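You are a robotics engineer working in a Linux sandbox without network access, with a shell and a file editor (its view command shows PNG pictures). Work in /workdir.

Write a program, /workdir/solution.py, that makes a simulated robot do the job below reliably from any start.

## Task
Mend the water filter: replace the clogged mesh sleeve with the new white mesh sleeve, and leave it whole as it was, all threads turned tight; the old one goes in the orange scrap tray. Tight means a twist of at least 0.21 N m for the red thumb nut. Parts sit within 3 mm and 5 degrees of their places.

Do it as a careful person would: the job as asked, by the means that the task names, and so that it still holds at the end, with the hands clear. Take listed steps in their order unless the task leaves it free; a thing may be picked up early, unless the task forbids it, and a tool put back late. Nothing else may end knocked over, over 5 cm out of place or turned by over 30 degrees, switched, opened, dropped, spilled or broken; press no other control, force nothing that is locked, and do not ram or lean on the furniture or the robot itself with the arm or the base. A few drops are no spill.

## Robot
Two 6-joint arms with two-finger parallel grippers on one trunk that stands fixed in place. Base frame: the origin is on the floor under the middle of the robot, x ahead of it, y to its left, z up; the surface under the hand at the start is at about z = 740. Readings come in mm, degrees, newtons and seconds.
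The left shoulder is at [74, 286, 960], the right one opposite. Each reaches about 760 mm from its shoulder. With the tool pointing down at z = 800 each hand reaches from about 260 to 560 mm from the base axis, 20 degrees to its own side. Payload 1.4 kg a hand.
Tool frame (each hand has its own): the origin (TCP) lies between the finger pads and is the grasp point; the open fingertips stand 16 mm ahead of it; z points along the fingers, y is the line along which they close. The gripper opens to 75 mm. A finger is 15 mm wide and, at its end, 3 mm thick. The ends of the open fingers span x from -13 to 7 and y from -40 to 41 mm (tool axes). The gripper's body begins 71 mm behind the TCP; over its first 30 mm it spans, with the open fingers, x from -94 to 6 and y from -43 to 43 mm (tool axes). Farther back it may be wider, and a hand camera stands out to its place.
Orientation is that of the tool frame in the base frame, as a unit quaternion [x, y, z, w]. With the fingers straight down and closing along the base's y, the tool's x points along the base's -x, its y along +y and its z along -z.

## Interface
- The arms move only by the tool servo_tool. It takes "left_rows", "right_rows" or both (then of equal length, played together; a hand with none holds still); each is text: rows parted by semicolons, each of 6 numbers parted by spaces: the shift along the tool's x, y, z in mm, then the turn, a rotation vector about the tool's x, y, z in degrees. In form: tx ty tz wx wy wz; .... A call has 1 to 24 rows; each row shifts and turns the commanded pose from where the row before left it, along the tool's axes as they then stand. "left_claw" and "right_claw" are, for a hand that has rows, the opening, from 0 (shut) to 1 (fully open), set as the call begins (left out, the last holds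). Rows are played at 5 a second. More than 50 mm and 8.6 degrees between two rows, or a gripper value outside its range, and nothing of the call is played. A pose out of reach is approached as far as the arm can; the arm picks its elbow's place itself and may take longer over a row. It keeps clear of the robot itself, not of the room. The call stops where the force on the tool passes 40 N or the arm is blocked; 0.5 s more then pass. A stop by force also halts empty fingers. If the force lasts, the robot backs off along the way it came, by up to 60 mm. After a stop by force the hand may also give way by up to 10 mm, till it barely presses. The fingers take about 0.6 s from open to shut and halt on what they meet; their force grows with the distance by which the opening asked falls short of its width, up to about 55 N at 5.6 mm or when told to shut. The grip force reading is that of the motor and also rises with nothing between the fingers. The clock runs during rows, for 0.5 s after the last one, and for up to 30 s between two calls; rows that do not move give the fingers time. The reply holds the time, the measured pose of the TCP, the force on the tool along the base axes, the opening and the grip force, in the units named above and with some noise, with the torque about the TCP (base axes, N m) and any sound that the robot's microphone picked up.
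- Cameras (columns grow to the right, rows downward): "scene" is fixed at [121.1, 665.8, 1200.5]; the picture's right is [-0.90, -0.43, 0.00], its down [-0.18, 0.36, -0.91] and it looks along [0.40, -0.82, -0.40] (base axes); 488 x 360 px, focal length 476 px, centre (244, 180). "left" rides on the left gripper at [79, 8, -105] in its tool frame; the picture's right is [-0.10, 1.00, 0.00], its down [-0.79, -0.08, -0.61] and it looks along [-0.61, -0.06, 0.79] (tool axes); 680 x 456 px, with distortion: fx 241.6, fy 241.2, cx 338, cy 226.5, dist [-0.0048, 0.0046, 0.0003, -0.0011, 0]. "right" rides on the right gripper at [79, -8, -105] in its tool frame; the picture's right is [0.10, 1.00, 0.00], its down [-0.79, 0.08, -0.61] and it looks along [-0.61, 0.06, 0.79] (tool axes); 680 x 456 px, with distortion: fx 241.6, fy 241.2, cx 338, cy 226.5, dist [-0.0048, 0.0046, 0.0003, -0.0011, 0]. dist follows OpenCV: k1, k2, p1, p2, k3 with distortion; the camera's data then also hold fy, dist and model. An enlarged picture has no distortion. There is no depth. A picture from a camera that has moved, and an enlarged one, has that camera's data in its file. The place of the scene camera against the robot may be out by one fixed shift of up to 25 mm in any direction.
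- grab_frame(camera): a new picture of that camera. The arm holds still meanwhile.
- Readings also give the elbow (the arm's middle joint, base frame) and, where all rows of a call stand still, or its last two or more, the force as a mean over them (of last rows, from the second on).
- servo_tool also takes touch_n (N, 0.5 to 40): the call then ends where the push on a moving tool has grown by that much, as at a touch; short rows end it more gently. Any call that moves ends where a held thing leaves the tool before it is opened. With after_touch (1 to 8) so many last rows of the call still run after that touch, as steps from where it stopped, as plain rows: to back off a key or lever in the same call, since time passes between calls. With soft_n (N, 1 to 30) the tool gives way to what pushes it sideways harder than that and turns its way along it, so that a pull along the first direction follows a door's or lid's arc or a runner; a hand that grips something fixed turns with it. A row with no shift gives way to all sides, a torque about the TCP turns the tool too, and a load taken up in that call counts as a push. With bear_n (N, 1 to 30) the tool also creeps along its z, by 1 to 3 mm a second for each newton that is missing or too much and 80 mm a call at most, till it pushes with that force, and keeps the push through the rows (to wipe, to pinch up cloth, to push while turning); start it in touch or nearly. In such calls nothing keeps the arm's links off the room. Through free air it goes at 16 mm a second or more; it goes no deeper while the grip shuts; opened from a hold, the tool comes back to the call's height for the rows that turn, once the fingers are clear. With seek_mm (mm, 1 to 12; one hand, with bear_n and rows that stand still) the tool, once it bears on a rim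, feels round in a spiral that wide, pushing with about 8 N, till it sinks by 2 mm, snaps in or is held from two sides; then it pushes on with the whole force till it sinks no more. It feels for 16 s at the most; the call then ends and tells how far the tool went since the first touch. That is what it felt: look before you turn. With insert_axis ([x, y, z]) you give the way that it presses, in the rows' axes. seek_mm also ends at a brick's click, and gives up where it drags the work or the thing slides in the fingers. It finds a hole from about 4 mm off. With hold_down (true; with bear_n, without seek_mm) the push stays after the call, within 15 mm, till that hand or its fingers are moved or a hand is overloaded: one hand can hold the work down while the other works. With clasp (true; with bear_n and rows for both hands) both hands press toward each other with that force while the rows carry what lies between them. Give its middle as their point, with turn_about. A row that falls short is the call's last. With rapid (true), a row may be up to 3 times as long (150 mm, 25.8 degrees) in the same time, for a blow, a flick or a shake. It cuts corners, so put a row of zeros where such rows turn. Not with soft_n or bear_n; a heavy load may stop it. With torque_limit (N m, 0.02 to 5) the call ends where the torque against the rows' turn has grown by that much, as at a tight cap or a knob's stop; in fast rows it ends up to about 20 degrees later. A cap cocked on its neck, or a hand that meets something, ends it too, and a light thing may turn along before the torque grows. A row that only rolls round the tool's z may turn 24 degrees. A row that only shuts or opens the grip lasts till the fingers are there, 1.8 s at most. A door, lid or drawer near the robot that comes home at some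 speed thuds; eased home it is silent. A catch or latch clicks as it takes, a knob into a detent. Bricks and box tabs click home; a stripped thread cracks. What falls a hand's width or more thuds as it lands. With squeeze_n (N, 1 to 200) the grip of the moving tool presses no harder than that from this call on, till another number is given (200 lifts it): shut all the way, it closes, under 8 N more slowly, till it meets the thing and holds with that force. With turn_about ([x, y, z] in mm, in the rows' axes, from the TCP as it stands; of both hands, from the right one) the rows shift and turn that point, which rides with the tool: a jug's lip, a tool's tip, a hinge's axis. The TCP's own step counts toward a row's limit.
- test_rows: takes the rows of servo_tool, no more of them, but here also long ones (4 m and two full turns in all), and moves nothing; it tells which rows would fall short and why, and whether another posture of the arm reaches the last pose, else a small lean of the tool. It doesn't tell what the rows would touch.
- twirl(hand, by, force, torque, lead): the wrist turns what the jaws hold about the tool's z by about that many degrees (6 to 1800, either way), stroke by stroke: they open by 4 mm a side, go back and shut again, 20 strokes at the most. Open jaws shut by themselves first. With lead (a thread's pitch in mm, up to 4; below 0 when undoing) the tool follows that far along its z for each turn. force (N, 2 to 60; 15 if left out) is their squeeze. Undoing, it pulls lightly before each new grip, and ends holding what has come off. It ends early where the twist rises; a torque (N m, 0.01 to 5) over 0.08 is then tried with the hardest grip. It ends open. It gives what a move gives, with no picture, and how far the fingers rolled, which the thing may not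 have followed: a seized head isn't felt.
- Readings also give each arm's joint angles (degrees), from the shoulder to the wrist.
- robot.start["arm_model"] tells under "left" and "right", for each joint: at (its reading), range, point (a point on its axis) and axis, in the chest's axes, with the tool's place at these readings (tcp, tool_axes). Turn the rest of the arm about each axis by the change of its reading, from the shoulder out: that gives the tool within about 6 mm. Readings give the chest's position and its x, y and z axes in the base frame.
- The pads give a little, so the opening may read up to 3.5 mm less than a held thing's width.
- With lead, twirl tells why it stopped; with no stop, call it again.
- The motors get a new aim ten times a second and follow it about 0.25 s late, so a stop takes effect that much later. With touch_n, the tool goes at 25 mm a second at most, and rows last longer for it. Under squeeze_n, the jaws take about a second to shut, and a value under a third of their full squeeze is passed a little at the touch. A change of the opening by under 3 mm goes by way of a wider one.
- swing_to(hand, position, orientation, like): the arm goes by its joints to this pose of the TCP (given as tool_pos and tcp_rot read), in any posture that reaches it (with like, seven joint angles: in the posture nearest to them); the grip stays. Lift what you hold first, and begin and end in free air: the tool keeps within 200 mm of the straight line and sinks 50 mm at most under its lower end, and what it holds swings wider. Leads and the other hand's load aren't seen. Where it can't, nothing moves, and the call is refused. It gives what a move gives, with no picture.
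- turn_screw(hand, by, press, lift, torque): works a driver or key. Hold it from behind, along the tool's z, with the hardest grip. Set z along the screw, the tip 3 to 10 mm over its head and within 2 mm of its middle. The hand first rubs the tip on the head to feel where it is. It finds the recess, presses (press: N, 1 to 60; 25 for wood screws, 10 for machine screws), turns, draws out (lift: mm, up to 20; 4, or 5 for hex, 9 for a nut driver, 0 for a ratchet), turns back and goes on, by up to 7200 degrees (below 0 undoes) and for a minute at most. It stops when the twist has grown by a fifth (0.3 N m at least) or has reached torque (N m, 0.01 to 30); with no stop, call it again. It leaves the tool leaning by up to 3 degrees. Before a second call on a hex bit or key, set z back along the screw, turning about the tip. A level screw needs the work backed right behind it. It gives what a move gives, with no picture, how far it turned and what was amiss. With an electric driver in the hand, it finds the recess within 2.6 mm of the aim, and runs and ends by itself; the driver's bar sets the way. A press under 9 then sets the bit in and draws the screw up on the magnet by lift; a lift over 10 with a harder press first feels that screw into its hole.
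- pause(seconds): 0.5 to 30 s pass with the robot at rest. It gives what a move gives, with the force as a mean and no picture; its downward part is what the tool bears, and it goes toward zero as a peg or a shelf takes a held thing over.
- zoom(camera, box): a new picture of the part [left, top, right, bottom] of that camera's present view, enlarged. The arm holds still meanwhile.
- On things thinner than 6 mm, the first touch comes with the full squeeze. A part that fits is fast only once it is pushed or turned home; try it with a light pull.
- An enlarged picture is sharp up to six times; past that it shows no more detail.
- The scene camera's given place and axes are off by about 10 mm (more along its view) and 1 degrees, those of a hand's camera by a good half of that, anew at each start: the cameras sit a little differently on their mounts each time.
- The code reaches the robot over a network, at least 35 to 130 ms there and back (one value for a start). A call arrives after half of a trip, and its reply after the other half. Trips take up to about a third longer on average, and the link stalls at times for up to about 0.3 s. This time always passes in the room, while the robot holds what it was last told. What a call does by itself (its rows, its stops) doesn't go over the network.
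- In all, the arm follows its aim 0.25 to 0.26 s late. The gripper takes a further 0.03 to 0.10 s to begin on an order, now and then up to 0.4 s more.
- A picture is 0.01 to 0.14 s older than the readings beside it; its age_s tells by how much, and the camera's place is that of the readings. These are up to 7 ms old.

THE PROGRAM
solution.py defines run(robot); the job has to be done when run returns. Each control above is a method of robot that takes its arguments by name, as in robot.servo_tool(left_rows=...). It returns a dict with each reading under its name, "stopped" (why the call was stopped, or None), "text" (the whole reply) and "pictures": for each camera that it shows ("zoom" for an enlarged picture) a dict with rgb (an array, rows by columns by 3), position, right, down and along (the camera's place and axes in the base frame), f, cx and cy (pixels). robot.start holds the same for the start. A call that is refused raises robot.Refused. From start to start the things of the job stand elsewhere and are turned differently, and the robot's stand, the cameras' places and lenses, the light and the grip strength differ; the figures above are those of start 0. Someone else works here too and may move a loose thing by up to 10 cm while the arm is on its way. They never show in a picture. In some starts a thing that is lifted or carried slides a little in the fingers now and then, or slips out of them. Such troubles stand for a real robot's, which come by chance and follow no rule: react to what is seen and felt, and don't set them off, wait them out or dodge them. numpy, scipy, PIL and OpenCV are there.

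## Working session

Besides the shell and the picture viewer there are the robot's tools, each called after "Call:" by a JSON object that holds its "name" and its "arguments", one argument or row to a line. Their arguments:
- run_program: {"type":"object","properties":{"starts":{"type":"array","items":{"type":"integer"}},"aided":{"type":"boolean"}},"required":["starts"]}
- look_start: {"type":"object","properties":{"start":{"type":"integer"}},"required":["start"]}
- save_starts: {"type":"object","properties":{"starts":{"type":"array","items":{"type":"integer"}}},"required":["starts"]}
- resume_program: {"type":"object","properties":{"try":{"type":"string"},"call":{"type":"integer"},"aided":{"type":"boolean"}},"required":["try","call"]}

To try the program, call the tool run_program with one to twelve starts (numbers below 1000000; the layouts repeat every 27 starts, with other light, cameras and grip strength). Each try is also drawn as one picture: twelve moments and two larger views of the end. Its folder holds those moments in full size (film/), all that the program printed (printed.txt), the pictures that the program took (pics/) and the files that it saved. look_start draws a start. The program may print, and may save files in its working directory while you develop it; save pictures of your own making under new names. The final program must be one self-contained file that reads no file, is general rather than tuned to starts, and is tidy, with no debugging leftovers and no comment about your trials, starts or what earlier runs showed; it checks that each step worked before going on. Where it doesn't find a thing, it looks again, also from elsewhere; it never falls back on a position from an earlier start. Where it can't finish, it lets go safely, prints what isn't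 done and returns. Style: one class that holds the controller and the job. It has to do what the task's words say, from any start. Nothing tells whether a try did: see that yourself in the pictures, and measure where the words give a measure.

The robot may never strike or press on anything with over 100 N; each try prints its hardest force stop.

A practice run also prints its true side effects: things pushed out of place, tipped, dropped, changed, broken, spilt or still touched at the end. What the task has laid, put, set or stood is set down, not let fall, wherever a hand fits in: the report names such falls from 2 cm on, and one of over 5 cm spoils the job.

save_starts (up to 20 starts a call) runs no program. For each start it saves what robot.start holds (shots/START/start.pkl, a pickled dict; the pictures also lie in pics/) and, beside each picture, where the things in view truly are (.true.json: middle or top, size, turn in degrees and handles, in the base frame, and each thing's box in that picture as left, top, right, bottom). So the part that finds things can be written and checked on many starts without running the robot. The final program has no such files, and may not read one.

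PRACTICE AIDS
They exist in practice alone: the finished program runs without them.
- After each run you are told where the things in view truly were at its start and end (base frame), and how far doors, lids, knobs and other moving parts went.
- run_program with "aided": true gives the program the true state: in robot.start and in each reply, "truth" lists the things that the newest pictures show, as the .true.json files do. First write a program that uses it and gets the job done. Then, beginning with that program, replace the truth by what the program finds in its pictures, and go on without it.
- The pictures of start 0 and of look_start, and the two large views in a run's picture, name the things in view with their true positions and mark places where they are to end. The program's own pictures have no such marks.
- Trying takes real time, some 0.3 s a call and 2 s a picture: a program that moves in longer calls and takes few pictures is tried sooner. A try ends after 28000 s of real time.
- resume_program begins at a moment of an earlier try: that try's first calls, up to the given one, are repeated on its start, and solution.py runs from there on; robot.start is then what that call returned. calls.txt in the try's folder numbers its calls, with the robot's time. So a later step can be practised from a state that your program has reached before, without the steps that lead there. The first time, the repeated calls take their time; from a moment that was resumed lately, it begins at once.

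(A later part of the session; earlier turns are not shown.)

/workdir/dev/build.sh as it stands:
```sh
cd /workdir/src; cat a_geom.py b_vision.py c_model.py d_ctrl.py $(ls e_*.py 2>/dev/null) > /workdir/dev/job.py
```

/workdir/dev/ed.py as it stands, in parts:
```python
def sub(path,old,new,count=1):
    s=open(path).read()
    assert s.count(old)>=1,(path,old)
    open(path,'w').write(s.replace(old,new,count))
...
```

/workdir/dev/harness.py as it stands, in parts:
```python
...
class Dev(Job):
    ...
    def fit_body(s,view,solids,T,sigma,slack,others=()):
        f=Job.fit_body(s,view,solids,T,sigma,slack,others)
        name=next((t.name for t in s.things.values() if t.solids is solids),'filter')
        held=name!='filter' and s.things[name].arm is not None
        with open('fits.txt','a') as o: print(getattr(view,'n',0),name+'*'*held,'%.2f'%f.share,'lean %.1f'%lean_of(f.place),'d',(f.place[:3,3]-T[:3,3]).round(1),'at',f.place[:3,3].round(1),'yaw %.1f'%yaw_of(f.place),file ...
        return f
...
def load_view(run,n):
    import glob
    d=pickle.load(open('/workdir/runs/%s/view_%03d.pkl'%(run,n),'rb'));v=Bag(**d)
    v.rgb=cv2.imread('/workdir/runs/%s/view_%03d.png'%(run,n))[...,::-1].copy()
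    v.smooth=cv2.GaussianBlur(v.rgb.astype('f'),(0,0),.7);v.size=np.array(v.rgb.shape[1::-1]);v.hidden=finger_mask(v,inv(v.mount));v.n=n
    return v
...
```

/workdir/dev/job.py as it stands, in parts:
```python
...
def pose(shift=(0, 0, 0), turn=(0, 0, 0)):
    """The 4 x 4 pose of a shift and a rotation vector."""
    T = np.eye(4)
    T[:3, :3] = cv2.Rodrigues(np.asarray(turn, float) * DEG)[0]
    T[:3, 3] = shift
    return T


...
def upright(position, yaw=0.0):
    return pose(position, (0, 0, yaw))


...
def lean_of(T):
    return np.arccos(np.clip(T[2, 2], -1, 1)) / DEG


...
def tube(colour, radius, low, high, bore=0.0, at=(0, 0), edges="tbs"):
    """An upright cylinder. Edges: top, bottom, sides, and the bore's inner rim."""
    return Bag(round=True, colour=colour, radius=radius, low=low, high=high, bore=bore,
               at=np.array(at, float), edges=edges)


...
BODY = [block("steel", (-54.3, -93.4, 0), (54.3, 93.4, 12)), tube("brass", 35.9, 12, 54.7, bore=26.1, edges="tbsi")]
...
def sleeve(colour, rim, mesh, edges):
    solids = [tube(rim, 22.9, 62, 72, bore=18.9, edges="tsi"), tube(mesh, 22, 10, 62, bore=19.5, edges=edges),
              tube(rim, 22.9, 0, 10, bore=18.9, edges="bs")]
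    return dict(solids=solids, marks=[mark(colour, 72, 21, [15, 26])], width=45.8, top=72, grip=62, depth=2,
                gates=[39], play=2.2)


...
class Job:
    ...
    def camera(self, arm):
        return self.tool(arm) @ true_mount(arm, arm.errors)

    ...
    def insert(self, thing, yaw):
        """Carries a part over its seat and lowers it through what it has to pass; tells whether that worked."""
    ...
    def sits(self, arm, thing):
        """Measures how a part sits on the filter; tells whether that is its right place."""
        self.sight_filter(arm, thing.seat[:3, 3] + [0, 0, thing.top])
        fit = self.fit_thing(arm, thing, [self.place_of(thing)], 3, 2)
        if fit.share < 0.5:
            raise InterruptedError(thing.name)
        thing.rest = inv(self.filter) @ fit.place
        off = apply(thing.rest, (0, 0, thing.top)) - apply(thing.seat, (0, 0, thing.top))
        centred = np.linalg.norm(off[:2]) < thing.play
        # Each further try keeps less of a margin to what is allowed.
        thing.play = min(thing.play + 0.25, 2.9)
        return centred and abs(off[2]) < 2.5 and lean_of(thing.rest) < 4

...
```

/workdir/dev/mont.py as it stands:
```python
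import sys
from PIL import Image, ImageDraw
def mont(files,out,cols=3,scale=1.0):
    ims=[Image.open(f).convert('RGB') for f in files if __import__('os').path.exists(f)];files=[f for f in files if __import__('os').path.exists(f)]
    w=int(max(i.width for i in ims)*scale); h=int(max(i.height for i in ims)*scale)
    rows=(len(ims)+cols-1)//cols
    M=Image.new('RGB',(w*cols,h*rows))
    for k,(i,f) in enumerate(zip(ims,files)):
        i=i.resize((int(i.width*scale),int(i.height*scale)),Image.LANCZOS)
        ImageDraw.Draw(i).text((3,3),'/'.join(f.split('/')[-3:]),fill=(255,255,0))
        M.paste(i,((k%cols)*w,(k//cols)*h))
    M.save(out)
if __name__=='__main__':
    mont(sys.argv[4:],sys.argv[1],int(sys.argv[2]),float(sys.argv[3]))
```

View /workdir/dev/end0.png

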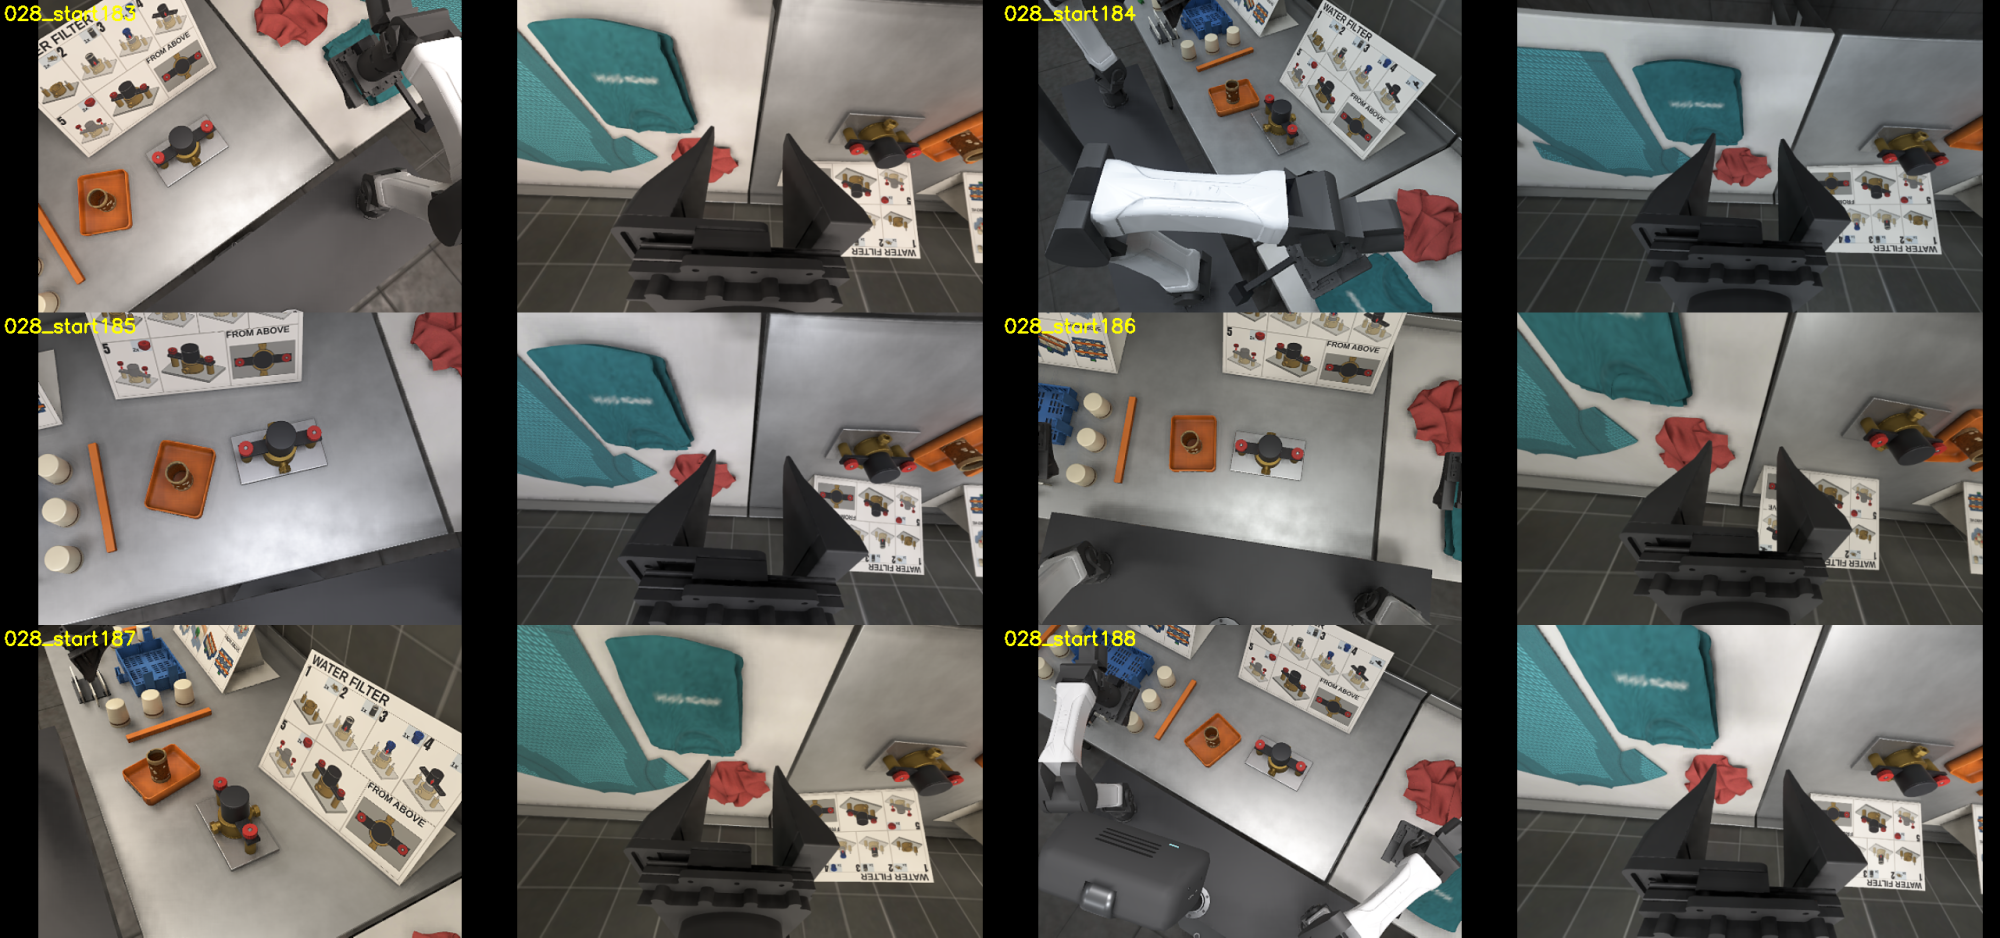

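View /workdir/dev/end1.png

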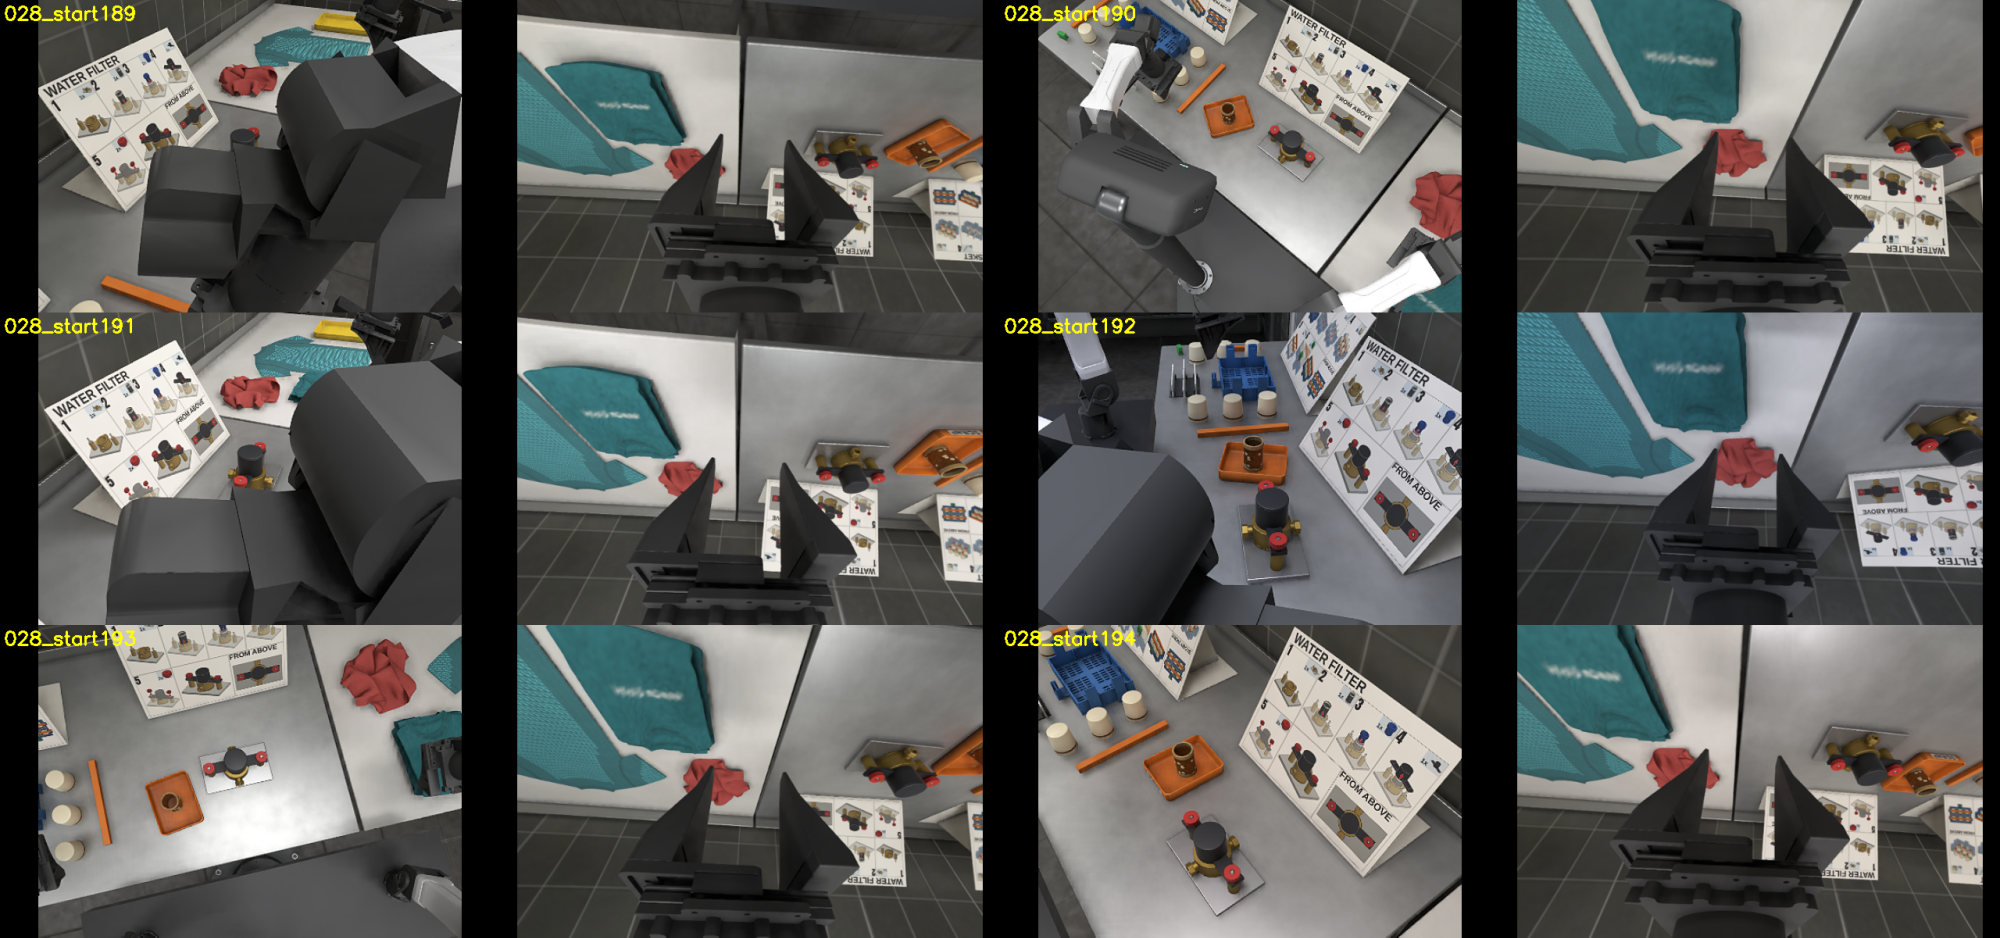

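```bash
cd /workdir; grep -n '^46[0-9] \|^45[0-9] ' runs/028_start191/fits.txt; ls runs/028_start191 | grep '_46[0-9]'; cat runs/028_start184/marks.txt; cat runs/028_start194/marks.txt
```

```text
197:465 filter 0.92 lean 0.4 d [0.  1.4 0.7] at [ 492.5 -112.4  740.8] yaw 2.5
198:466 right nut 0.89 lean 0.9 d [-0.4 -0.2 -1.7] at [489.  -43.2 803.6] yaw 2.5
199:466 right nut 0.90 lean 0.7 d [-2.  -1.2  0.8] at [489.7 -42.6 802.6] yaw 2.5
200:466 right nut 0.88 lean 1.0 d [ 1.8  1.3 -4.9] at [488.8 -43.4 803.8] yaw 2.5
fit_465_1.jpg
fit_466_1.jpg
fit_466_2.jpg
fit_466_3.jpg
view_465.pkl
view_465.png
view_466.pkl
view_466.png
MARK cal 44 t 67.7
MARK s0 44 t 67.7
#44 right nut right 22 -40 115 10
MARK s1 108 t 211.2
#108 left nut left 15 -131 89 6
MARK s2 165 t 353.3
#165 pick cover left 2.00 15 [-12. -12.] [483.  69. 795.]
MARK s3 187 t 395.3
#187 pick strainer left 2.12 15 [-29.] [483.  69. 798.]
MARK s4 210 t 429.5
#210 pick old sleeve left 1.79 15 [-29.  -9.] [484.  69. 756.]
MARK s5 231 t 464.0
#231 pick new sleeve left 1.60 25 [-51. -29.] [ 402. -123.  740.]
MARK lost237 237 t 477.9
#246 pick new sleeve left 1.44 35 [-57. -29.] [ 375. -187.  739.]
#276 new sleeve sits True [ 0.49 -0.36 -0.53] lean 0.4 yaw 24.9
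MARK s6 276 t 546.5
#276 pick strainer left 2.23 15 [-57. -29.] [313. -87. 742.]
#304 strainer sits True [-0.84  0.95 -0.41] lean 0.6 yaw 0.1
MARK s7 304 t 585.6
#304 pick cover left 1.96 15 [-42. -12.] [329.  60. 740.]
#345 cover sits True [ 1.1  -1.15  0.15] lean 0.2 yaw -0.2
MARK s8 345 t 645.9
#345 left nut left 15 -131 89 6
#345 pick left nut left 2.11 15 [-63.] [267. 166. 738.]
#402 twists at 0.07 [0.39 0.53 0.56] True
#414 left nut sits True [ 0.42  0.12 -0.32] lean 0.4 yaw -0.0
MARK s9 414 t 816.5
#414 right nut right 15 -30 105 34
#414 pick right nut right 1.99 15 [42.] [388.   0. 741.]
#479 twists at 0.79 [0.09 0.03 0.08] False
#490 twists at 0.67 [0.06 0.07 0.08] False
#501 twists at 0.56 [0.11 0.03 0.06] False
#513 twists at 0.45 [0.12 0.06 0.04] False
#524 twists at 0.01 [0.28 0.52 0.73] True
#534 right nut sits True [ 0.33  0.34 -0.24] lean 1.1 yaw -0.0
MARK done 537 t 1053.4
MARK cal 40 t 65.7
MARK s0 40 t 65.7
#40 right nut right 15 -92 133 3
MARK s1 94 t 203.1
#94 left nut right 15 -75 150 5
MARK s2 151 t 350.9
#151 pick cover right 2.12 15 [  0. 150.] [ 439. -106.  796.]
MARK s3 173 t 395.4
#173 pick strainer right 2.19 15 [27.] [ 439. -106.  798.]
#190 review 4 calls []
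MARK s4 201 t 444.0
#201 pick old sleeve left 1.60 25 [-47. -21.] [ 439. -105.  756.]
MARK s5 224 t 495.3
#224 pick new sleeve right 1.43 35 [24. 27.] [577. -68. 739.]
#254 new sleeve sits True [ 0.92  0.03 -0.49] lean 0.5 yaw 3.3
MARK s6 254 t 551.4
#254 pick strainer right 2.03 15 [141.  27.] [ 330. -107.  740.]
#292 strainer sits True [-0.1   0.87 -0.25] lean 1.0 yaw 0.4
MARK s7 292 t 612.0
#292 pick cover right 2.05 15 [135. -15.] [282. -44. 742.]
MARK lost298 298 t 622.4
#308 pick cover right 1.44 3 [-64. -30.] [ 266. -124.  741.]
#346 cover sits True [-0.69  1.47  0.08] lean 0.0 yaw -0.3
MARK s8 346 t 701.4
#346 left nut right 15 -75 150 5
#346 pick left nut right 2.19 15 [52.] [358.  89. 744.]
#396 twists at 0.04 [0.41 0.64 0.62] True
#407 left nut sits True [ 0.83 -0.06 -0.79] lean 0.5 yaw -0.0
MARK s9 407 t 859.1
#407 right nut right 15 -92 133 3
#407 pick right nut right 2.13 15 [56.] [ 313. -179.  739.]
#460 twists at 0.09 [0.26 0.53 0.6 ] True
#473 right nut sits True [ 0.16 -0.04 -0.18] lean 0.8 yaw 0.0
MARK done 477 t 1030.7
```

```bash
cd /workdir; python3 dev/mont.py dev/m.png 2 1 runs/028_start191/fit_465_1.jpg runs/028_start191/fit_466_2.jpg runs/028_start191/fit_605_1.jpg runs/028_start191/fit_606_1.jpg; grep -h "sits" runs/02[2568]*/marks.txt | python3 -c "
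import sys,re,numpy as np,collections
d=collections.defaultdict(list)
for l in sys.stdin:
    m=re.match(r'#\d+ (.*) sits (\w+) \[(.*)\] lean (\S+)',l)
    d[m[1]].append([*map(float,m[3].split()),float(m[4])])
for k,v in d.items():
    v=np.array(v);r=np.hypot(v[:,0],v[:,1]);print(k,len(v),'r mean %.2f max %.2f'%(r.mean(),r.max()),'z %.2f sd %.2f min %.2f max %.2f'%(v[:,2].mean(),v[:,2].std(),v[:,2].min(),v[:,2].max()),'lean %.1f max %.1f'%(v[:,3].mean(),v[:,3].max()))
"; grep -h "sits" runs/02[2568]*/printed.txt
```

```text
new sleeve 47 r mean 0.95 max 2.00 z -0.38 sd 0.24 min -1.39 max 0.31 lean 0.3 max 0.8
strainer 47 r mean 1.16 max 2.66 z -0.31 sd 0.44 min -1.72 max 1.04 lean 1.0 max 1.6
cover 47 r mean 1.03 max 2.06 z 0.11 sd 0.08 min -0.07 max 0.29 lean 0.2 max 0.5
left nut 47 r mean 0.34 max 0.92 z -0.09 sd 0.35 min -0.79 max 0.45 lean 1.0 max 1.8
right nut 47 r mean 0.33 max 0.75 z -0.28 sd 0.33 min -1.09 max 0.38 lean 0.9 max 2.0
#280 strainer sits False [-1.09  2.07 -0.19] lean 0.7 yaw -0.6
#466 left nut sits False [ 0.54  0.31 -2.68] lean 0.7 yaw 0.0
```

View /workdir/dev/m.png

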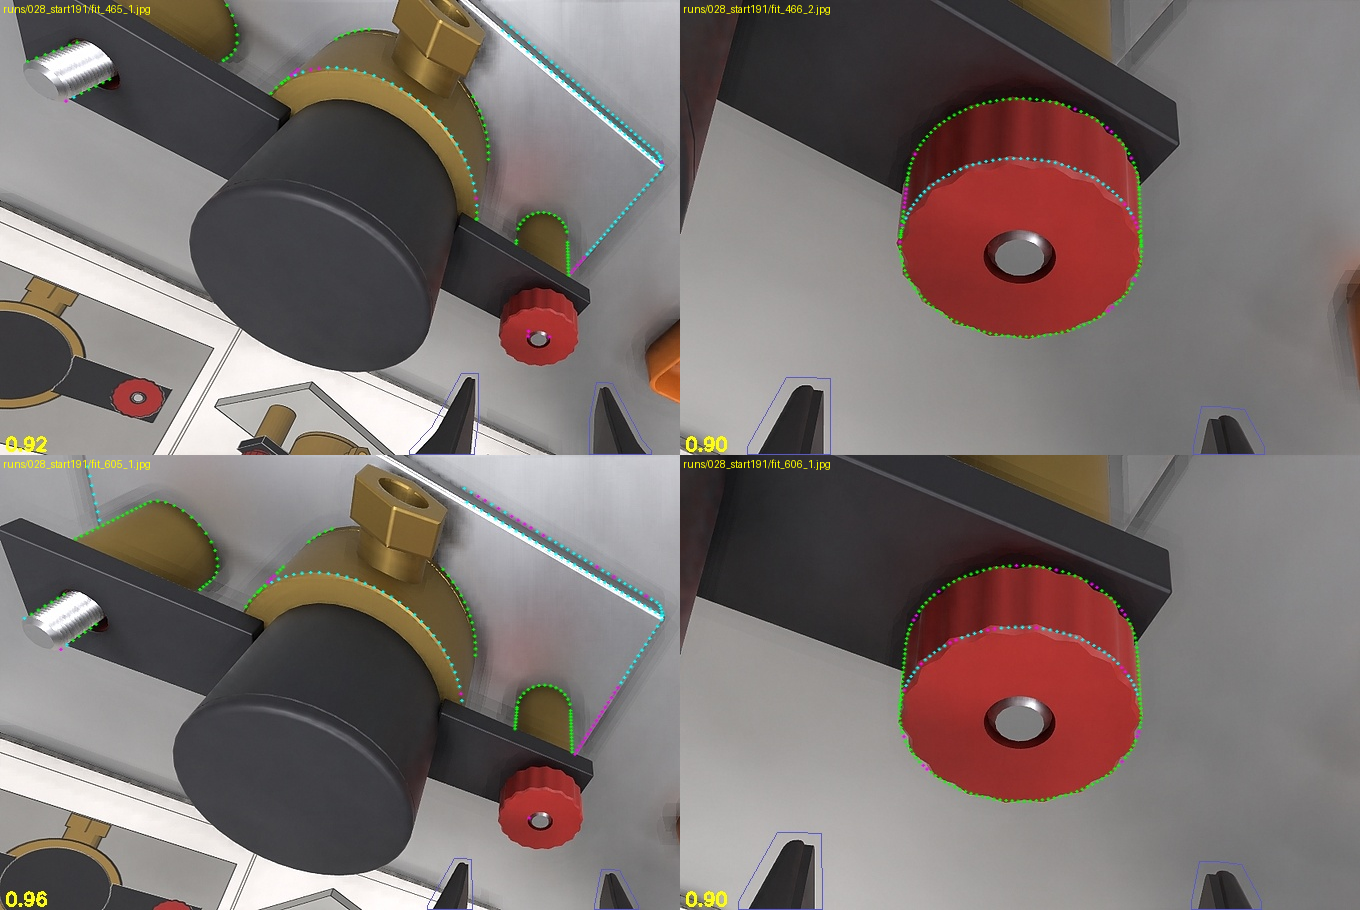

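```bash
cd /workdir; grep 'new sleeve' runs/028_start186/fits.txt | sed -n 1,40p; echo; grep 'new sleeve' runs/028_start191/fits.txt | sed -n 1,50p; python3 dev/mont.py dev/m.png 3 1 runs/028_start186/fit_229_*.jpg runs/028_start191/fit_244_*.jpg
```

```text
18 new sleeve 0.98 lean 0.6 d [-0.8  0.6  0.7] at [ 322.2 -238.4  740.7] yaw -0.0
18 new sleeve 0.98 lean 0.6 d [-1.5 10.4 11.7] at [ 322.1 -238.6  740.5] yaw -0.0
18 new sleeve 0.98 lean 0.6 d [ -0.2  -9.3 -10.4] at [ 322.1 -238.3  740.8] yaw -0.0
219 new sleeve 0.94 lean 0.2 d [ 0.6 -1.4 -1.9] at [ 323.1 -239.3  738.7] yaw -0.0
219 new sleeve 0.94 lean 0.2 d [-3.4 -1.5  6.1] at [ 323.2 -239.3  738.7] yaw -0.0
219 new sleeve 0.96 lean 0.2 d [ 4.6 -1.3 -9.9] at [ 323.1 -239.3  738.8] yaw -0.0
221 new sleeve 1.00 lean 0.2 d [-0.1  0.4 -0.3] at [ 322.9 -238.7  738.5] yaw -0.0
221 new sleeve 0.96 lean 0.1 d [-4.   0.3  6.1] at [ 323.5 -238.7  737. ] yaw -0.0
221 new sleeve 1.00 lean 0.2 d [ 4.4  0.4 -8. ] at [ 322.9 -238.7  738.6] yaw -0.0
225 new sleeve* 0.99 lean 0.8 d [ 0.3 -0.2  1.1] at [ 325.4 -238.4  756.7] yaw 0.0
225 new sleeve* 0.97 lean 0.4 d [-2.  -0.2  4. ] at [ 325.7 -238.4  755.9] yaw 0.0
225 new sleeve* 1.00 lean 2.6 d [ 1.1 -0.1  1.8] at [ 323.6 -238.5  761.1] yaw 0.0
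229 new sleeve* 0.81 lean 0.4 d [0. 0. 0.] at [385.8 -49.2 865.4] yaw 39.1
229 new sleeve* 0.68 lean 0.5 d [ 0.3  0.1 -1.2] at [388.1 -47.6 860.5] yaw 39.1
229 new sleeve* 0.95 lean 1.5 d [0.8 0.6 0.7] at [384.8 -50.3 869.8] yaw 39.1
233 new sleeve* 0.96 lean 0.3 d [-0.1 -0.  -0. ] at [385.  -45.4 799.4] yaw 39.6
233 new sleeve* 1.00 lean 2.1 d [-0.9 -0.7 -0.6] at [386.1 -44.5 795. ] yaw 39.6
233 new sleeve* 0.94 lean 0.2 d [ 1.7  1.5 -3.7] at [385.  -45.5 799.5] yaw 39.6
237 new sleeve* 0.99 lean 0.2 d [ 0.  0. -0.] at [385.3 -46.1 798.9] yaw 39.7
237 new sleeve* 0.75 lean 2.5 d [-0.4 -0.3 -1.5] at [386.8 -44.8 793.7] yaw 39.7
237 new sleeve* 0.95 lean 1.7 d [0.7 0.7 0.5] at [384.1 -47.1 803.2] yaw 39.7
245 new sleeve 0.98 lean 0.7 d [ 0.7  0.5 -0.1] at [386.  -46.4 756.3] yaw 39.6
245 new sleeve 0.98 lean 0.8 d [-0.7 -0.7  3.8] at [386.2 -46.2 756.2] yaw 39.6
245 new sleeve 1.00 lean 0.5 d [ 2.1  1.7 -3.9] at [385.8 -46.6 756.4] yaw 39.6

20 new sleeve 1.00 lean 0.1 d [ 2.3 -3.7 -2. ] at [ 517.3 -294.7  738. ] yaw -0.0
20 new sleeve 1.00 lean 0.1 d [-3.5  5.9  7.2] at [ 517.5 -295.   737.7] yaw -0.0
20 new sleeve 1.00 lean 0.1 d [  8.  -13.3 -11.2] at [ 517.1 -294.3  738.3] yaw -0.0
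233 new sleeve 1.00 lean 0.4 d [ 0.1 -2.9  1.3] at [ 517.4 -298.1  738.9] yaw -0.0
233 new sleeve 0.90 lean 0.5 d [-2.6 -3.   4.8] at [ 519.1 -297.7  734.6] yaw 0.0
233 new sleeve 1.00 lean 0.4 d [ 4.4 -2.6 -6.5] at [ 517.4 -298.1  739. ] yaw -0.0
236 new sleeve 1.00 lean 0.4 d [0.  0.1 0.1] at [ 517. -298.  739.] yaw -0.0
236 new sleeve 1.00 lean 0.1 d [-4.4 -0.3  6.6] at [ 517.4 -298.   738. ] yaw -0.0
236 new sleeve 0.67 lean 0.5 d [ 2.   0.4 -2.5] at [ 514.1 -298.2  743.9] yaw -0.0
240 new sleeve* 1.00 lean 0.3 d [ 1.2 -0.6  1.9] at [ 517.3 -298.4  755.4] yaw 0.1
240 new sleeve* 0.96 lean 0.4 d [-1.1 -0.7  4.5] at [ 517.8 -298.3  754.4] yaw 0.1
240 new sleeve* 0.69 lean 1.6 d [ 1.6 -1.1  1.6] at [ 515.  -299.2  758.6] yaw 0.1
244 new sleeve* 0.76 lean 0.4 d [0.  0.1 0. ] at [ 490.2 -117.2  862.7] yaw 22.3
244 new sleeve* 0.65 lean 2.6 d [-0.8 -0.  -0.8] at [ 491.8 -116.1  858.3] yaw 22.3
244 new sleeve* 0.95 lean 1.6 d [ 1.4  0.8 -0.1] at [ 489.1 -117.8  866.1] yaw 22.3
250 new sleeve* 0.94 lean 0.8 d [-0.2 -0.2  0.1] at [ 491.6 -116.5  794.5] yaw 22.3
250 new sleeve* 0.98 lean 2.7 d [-1.4 -0.8  0.2] at [ 492.7 -115.8  791. ] yaw 22.3
250 new sleeve* 0.88 lean 0.8 d [ 2.1  0.9 -3.4] at [ 491.5 -116.6  794.7] yaw 22.3
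256 new sleeve* 1.00 lean 0.5 d [ 0.  0. -0.] at [ 494.1 -114.3  800.6] yaw 22.4
256 new sleeve* 0.76 lean 2.7 d [-0.7 -0.5 -0.7] at [ 495.8 -113.5  796.3] yaw 22.4
256 new sleeve* 1.00 lean 1.4 d [ 1.3  0.7 -0.1] at [ 492.9 -114.8  804.1] yaw 22.4
262 new sleeve* 1.00 lean 0.4 d [ 0. -0.  0.] at [ 493.5 -113.4  802.3] yaw 22.2
262 new sleeve* 0.75 lean 2.6 d [-0.8 -0.5 -0.7] at [ 495.2 -112.6  798.1] yaw 22.2
262 new sleeve* 1.00 lean 1.5 d [ 1.3  0.7 -0.2] at [ 492.3 -113.9  805.7] yaw 22.2
270 new sleeve 0.98 lean 0.3 d [ 0.5 -0.6 -0.7] at [ 492.2 -113.4  755.5] yaw 22.3
270 new sleeve 0.98 lean 0.6 d [-1.1 -1.4  3.2] at [ 492.7 -113.1  755.4] yaw 22.3
270 new sleeve 0.98 lean 0.1 d [ 2.1  0.3 -4.5] at [ 491.9 -113.5  755.6] yaw 22.3
```

View /workdir/dev/m.png

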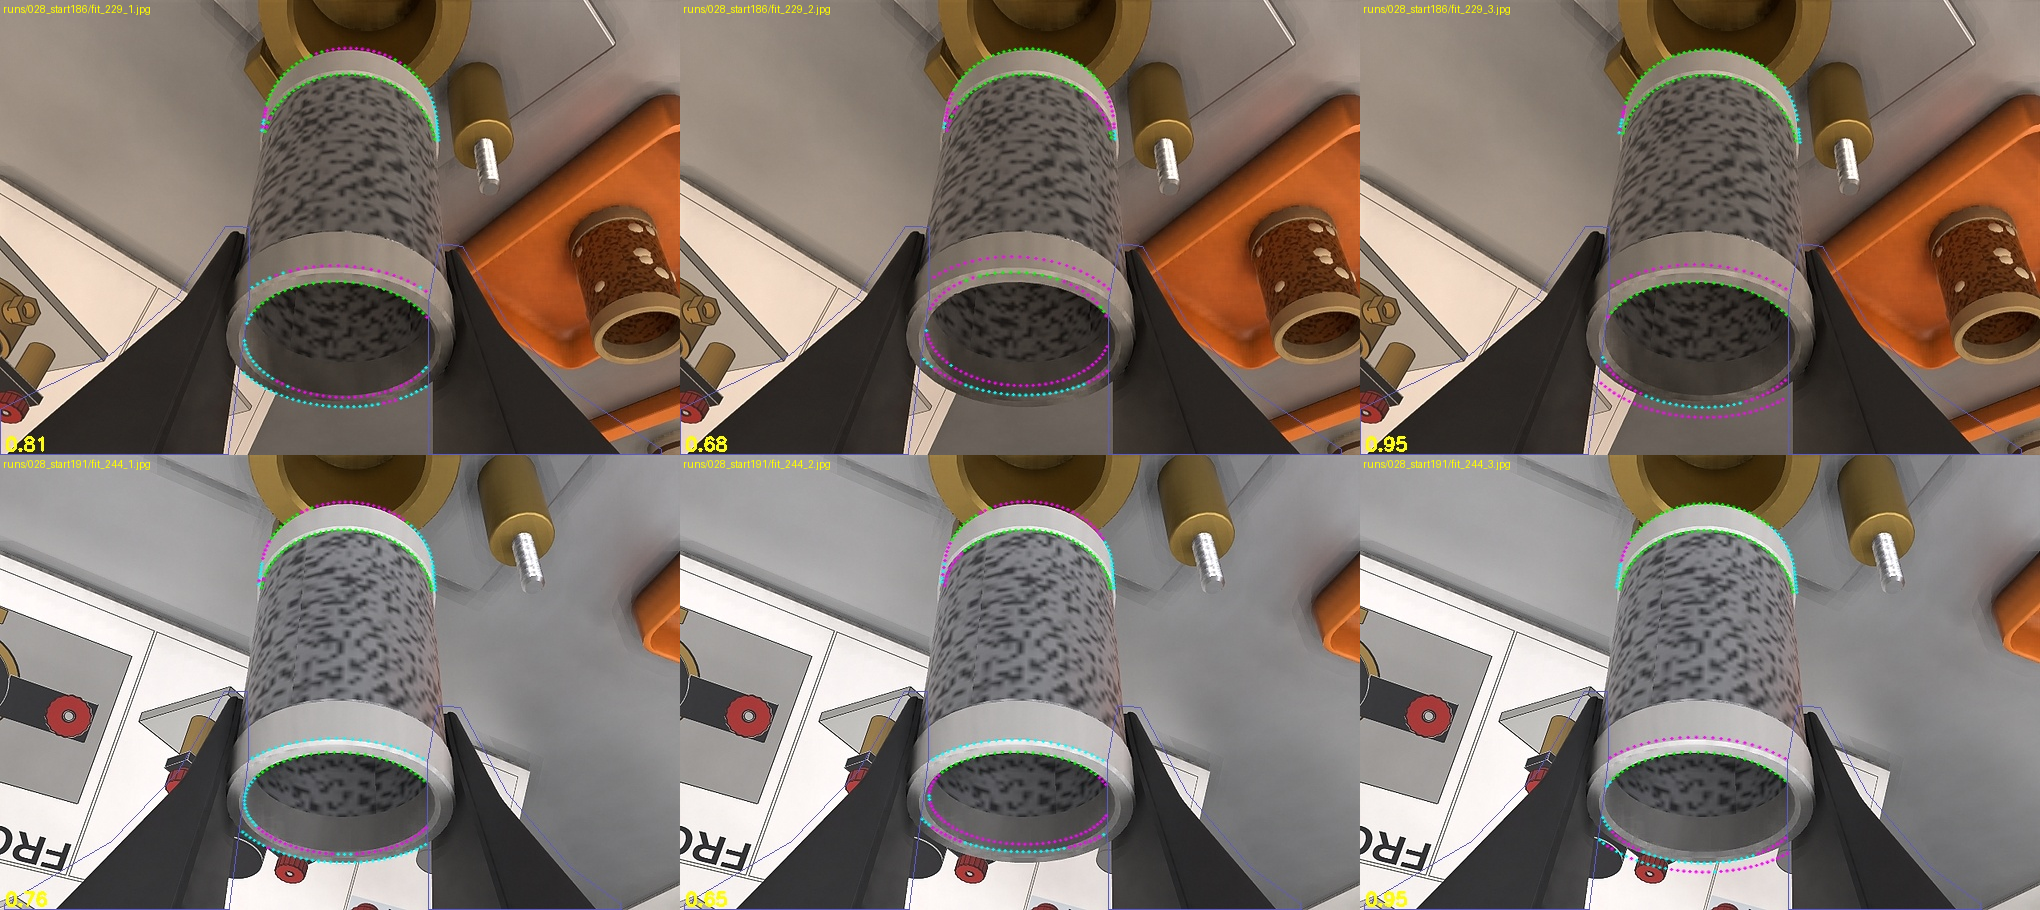

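```bash
cd /workdir; export OMP_NUM_THREADS=1; cat > dev/t23.py <<'EOF'
import sys,glob,re;sys.path.insert(0,'/workdir/dev')
from harness import *
cases=[]
for f in sorted(glob.glob('/workdir/runs/02[68]*/fits.txt')):
    run=f.split('/')[-2];seen=set()
    for l in open(f):
        m=re.match(r'(\d+) new sleeve(\*?) (\S+) lean (\S+) d \[(.*?)\] at \[(.*?)\]',l)
        if m and m[1] not in seen:
            seen.add(m[1])
            if float(m[3])>.6: cases.append((run,int(m[1]),m[2],np.array(m[6].split(),float)))
print(len(cases))
def model(lo,hi,r=22.9):
    return [tube('steel',r,62,hi,bore=18.9,edges='tsi'),tube('mesh',22,10,62,bore=19.5,edges='b'),tube('steel',r,lo,10,bore=18.9,edges='bs')]
j=Job.__new__(Job)
V=[(c,load_view(c[0],c[1])) for c in cases if c[2]][::2]
for lo,hi in((0,72),(.5,72),(.9,72),(.9,71.5),(1.3,72)):
    S=model(lo,hi);out=[]
    for c,v in V:
        T=upright(c[3]);fits=[]
        for far in(0,1.5,-1.5):
            ray=T[:3,3]-v.camera[:3,3]
            fits.append(Job.fit_body(j,v,S,pose(far*3*ray/np.linalg.norm(ray))@T,[3,3,4,2,2,.01],7,[(BODY,v.filter)]))
        b=max(fits,key=lambda f:f.score+.03*(f is fits[0]))
        out.append([fits[0].share,fits[0].score,fits[0].score-max(f.score for f in fits if np.linalg.norm((f.place-fits[0].place)[:3,3])>2 or f is fits[1] and 0) if any(np.linalg.norm((f.place-fits[0].place)[:3,3])>2 for f in fits) else .5,np.linalg.norm(b.place[:3,3]-c[3])>2.5,lean_of(fits[0].place),*(fits[0].place[:3,3]-c[3])])
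    o=np.array(out);print(lo,hi,o.mean(0).round(3),'min margin',np.sort(o[:,2])[:5])
EOF
python3 dev/t23.py
```

```text
178
0 72 [ 0.94  1.68  0.24  0.12  0.45 -0.01 -0.01  0.03] min margin [-0.14 -0.13 -0.12 -0.11 -0.08]
0.5 72 [0.98 1.79 0.28 0.05 0.47 0.01 0.   0.01] min margin [-0.19 -0.05  0.01  0.05  0.09]
0.9 72 [ 0.99  1.8   0.28  0.02  0.52 -0.07 -0.02  0.03] min margin [-0.21  0.01  0.1   0.12  0.14]
0.9 71.5 [ 0.99  1.81  0.27  0.    0.63 -0.36 -0.04  0.52] min margin [0.01 0.02 0.04 0.06 0.06]
1.3 72 [ 0.98  1.8   0.28  0.02  0.57 -0.19 -0.04 -0.01] min margin [-0.22  0.05  0.06  0.08  0.11]
```

```bash
cd /workdir; cp -r src src_v8; cat dev/ed.py; PYTHONPATH=dev python3 - <<'EOF'
from ed import *
sub(C,'tube(rim, 22.9, 0, 10, bore=18.9, edges="bs")','tube(rim, 22.9, 0.8, 10, bore=18.9, edges="bs")')
sub(E,'centred and abs(off[2]) < 2.5 and','centred and -5 < off[2] < 2.5 and')
EOF
bash dev/build.sh; awk 'length>120{print FILENAME":"FNR": "length}' src/*.py; python3 - <<'EOF'
import ast,re,collections
src=open('/workdir/dev/job.py').read();t=ast.parse(src)
names=collections.Counter(re.findall(r'[A-Za-z_][A-Za-z_0-9]*',src))
defs=[n.name for n in ast.walk(t) if isinstance(n,(ast.FunctionDef,))]+[x.id for n in t.body if isinstance(n,ast.Assign) for x in n.targets if isinstance(x,ast.Name)]
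print([d for d in defs if names[d]<2])
attrs={n.attr for n in ast.walk(t) if isinstance(n,ast.Attribute) and isinstance(n.ctx,ast.Load)}
kw={k.arg for n in ast.walk(t) if isinstance(n,ast.Call) and getattr(n.func,'id','') in('Bag','dict') for k in n.keywords}
print(kw-attrs)
for f in ast.walk(t):
    if isinstance(f,ast.FunctionDef):
        st={n.id for n in ast.walk(f) if isinstance(n,ast.Name) and isinstance(n.ctx,ast.Store)}|{a.arg for a in f.args.args}
        ld={n.id for n in ast.walk(f) if isinstance(n,ast.Name) and isinstance(n.ctx,ast.Load)}
        if st-ld-{'_'}: print(f.name,st-ld-{'_'})
print([f.name for f in ast.walk(t) if isinstance(f,ast.FunctionDef) and not ast.get_docstring(f)])
EOF
```

```text
def sub(path,old,new,count=1):
    s=open(path).read()
    assert s.count(old)>=1,(path,old)
    open(path,'w').write(s.replace(old,new,count))
def between(path,a,b,new):
    s=open(path).read();i=s.index(a);k=s.index(b,i)
    open(path,'w').write(s[:i]+new+s[k:])
A,B,C,D,E=['/workdir/src/'+n+'.py' for n in('a_geom','b_vision','c_model','d_ctrl','e_job')]
src/b_vision.py:155: 124
src/b_vision.py:221: 136
src/b_vision.py:265: 122
src/c_model.py:48: 130
src/d_ctrl.py:141: 122
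src/d_ctrl.py:213: 121
src/d_ctrl.py:224: 122
src/e_job.py:5: 121
src/e_job.py:64: 124
src/e_job.py:172: 121
src/e_job.py:173: 121
src/e_job.py:180: 121
src/e_job.py:221: 125
src/e_job.py:252: 121
src/e_job.py:313: 121
src/e_job.py:434: 125
src/e_job.py:442: 122
src/e_job.py:569: 128
['__init__']
{None, 'torque_limit', 'owner', 'found', 'good'}
halt {'self'}
tool {'self'}
solve {'self'}
room {'self'}
learn {'self'}
fit_body {'self'}
grasp_pose {'self'}
holds {'self'}
turned_to {'self'}
['step', 'inv', 'apply', 'from_quaternion', 'quaternion_of', 'upright', 'yaw_of', 'lean_of', 'wrap', 'tilt_of', 'raised', 'block', 'line_points', 'ring_points', 'sample', 'sleeve', 'true_mount', 'run', 'misses', '__init__', 'make_arm', 'halt', 'tool', 'reach', 'glide', 'lift', 'grip', 'camera', 'place_of', 'search_filter', 'grasp_pose', 'best_yaw', 'held', 'holds', 'travel', 'park', 'take', 'let_go', 'height_of', 'in_tray', 'mend', 'hold', 'direct', 'crossings']
```

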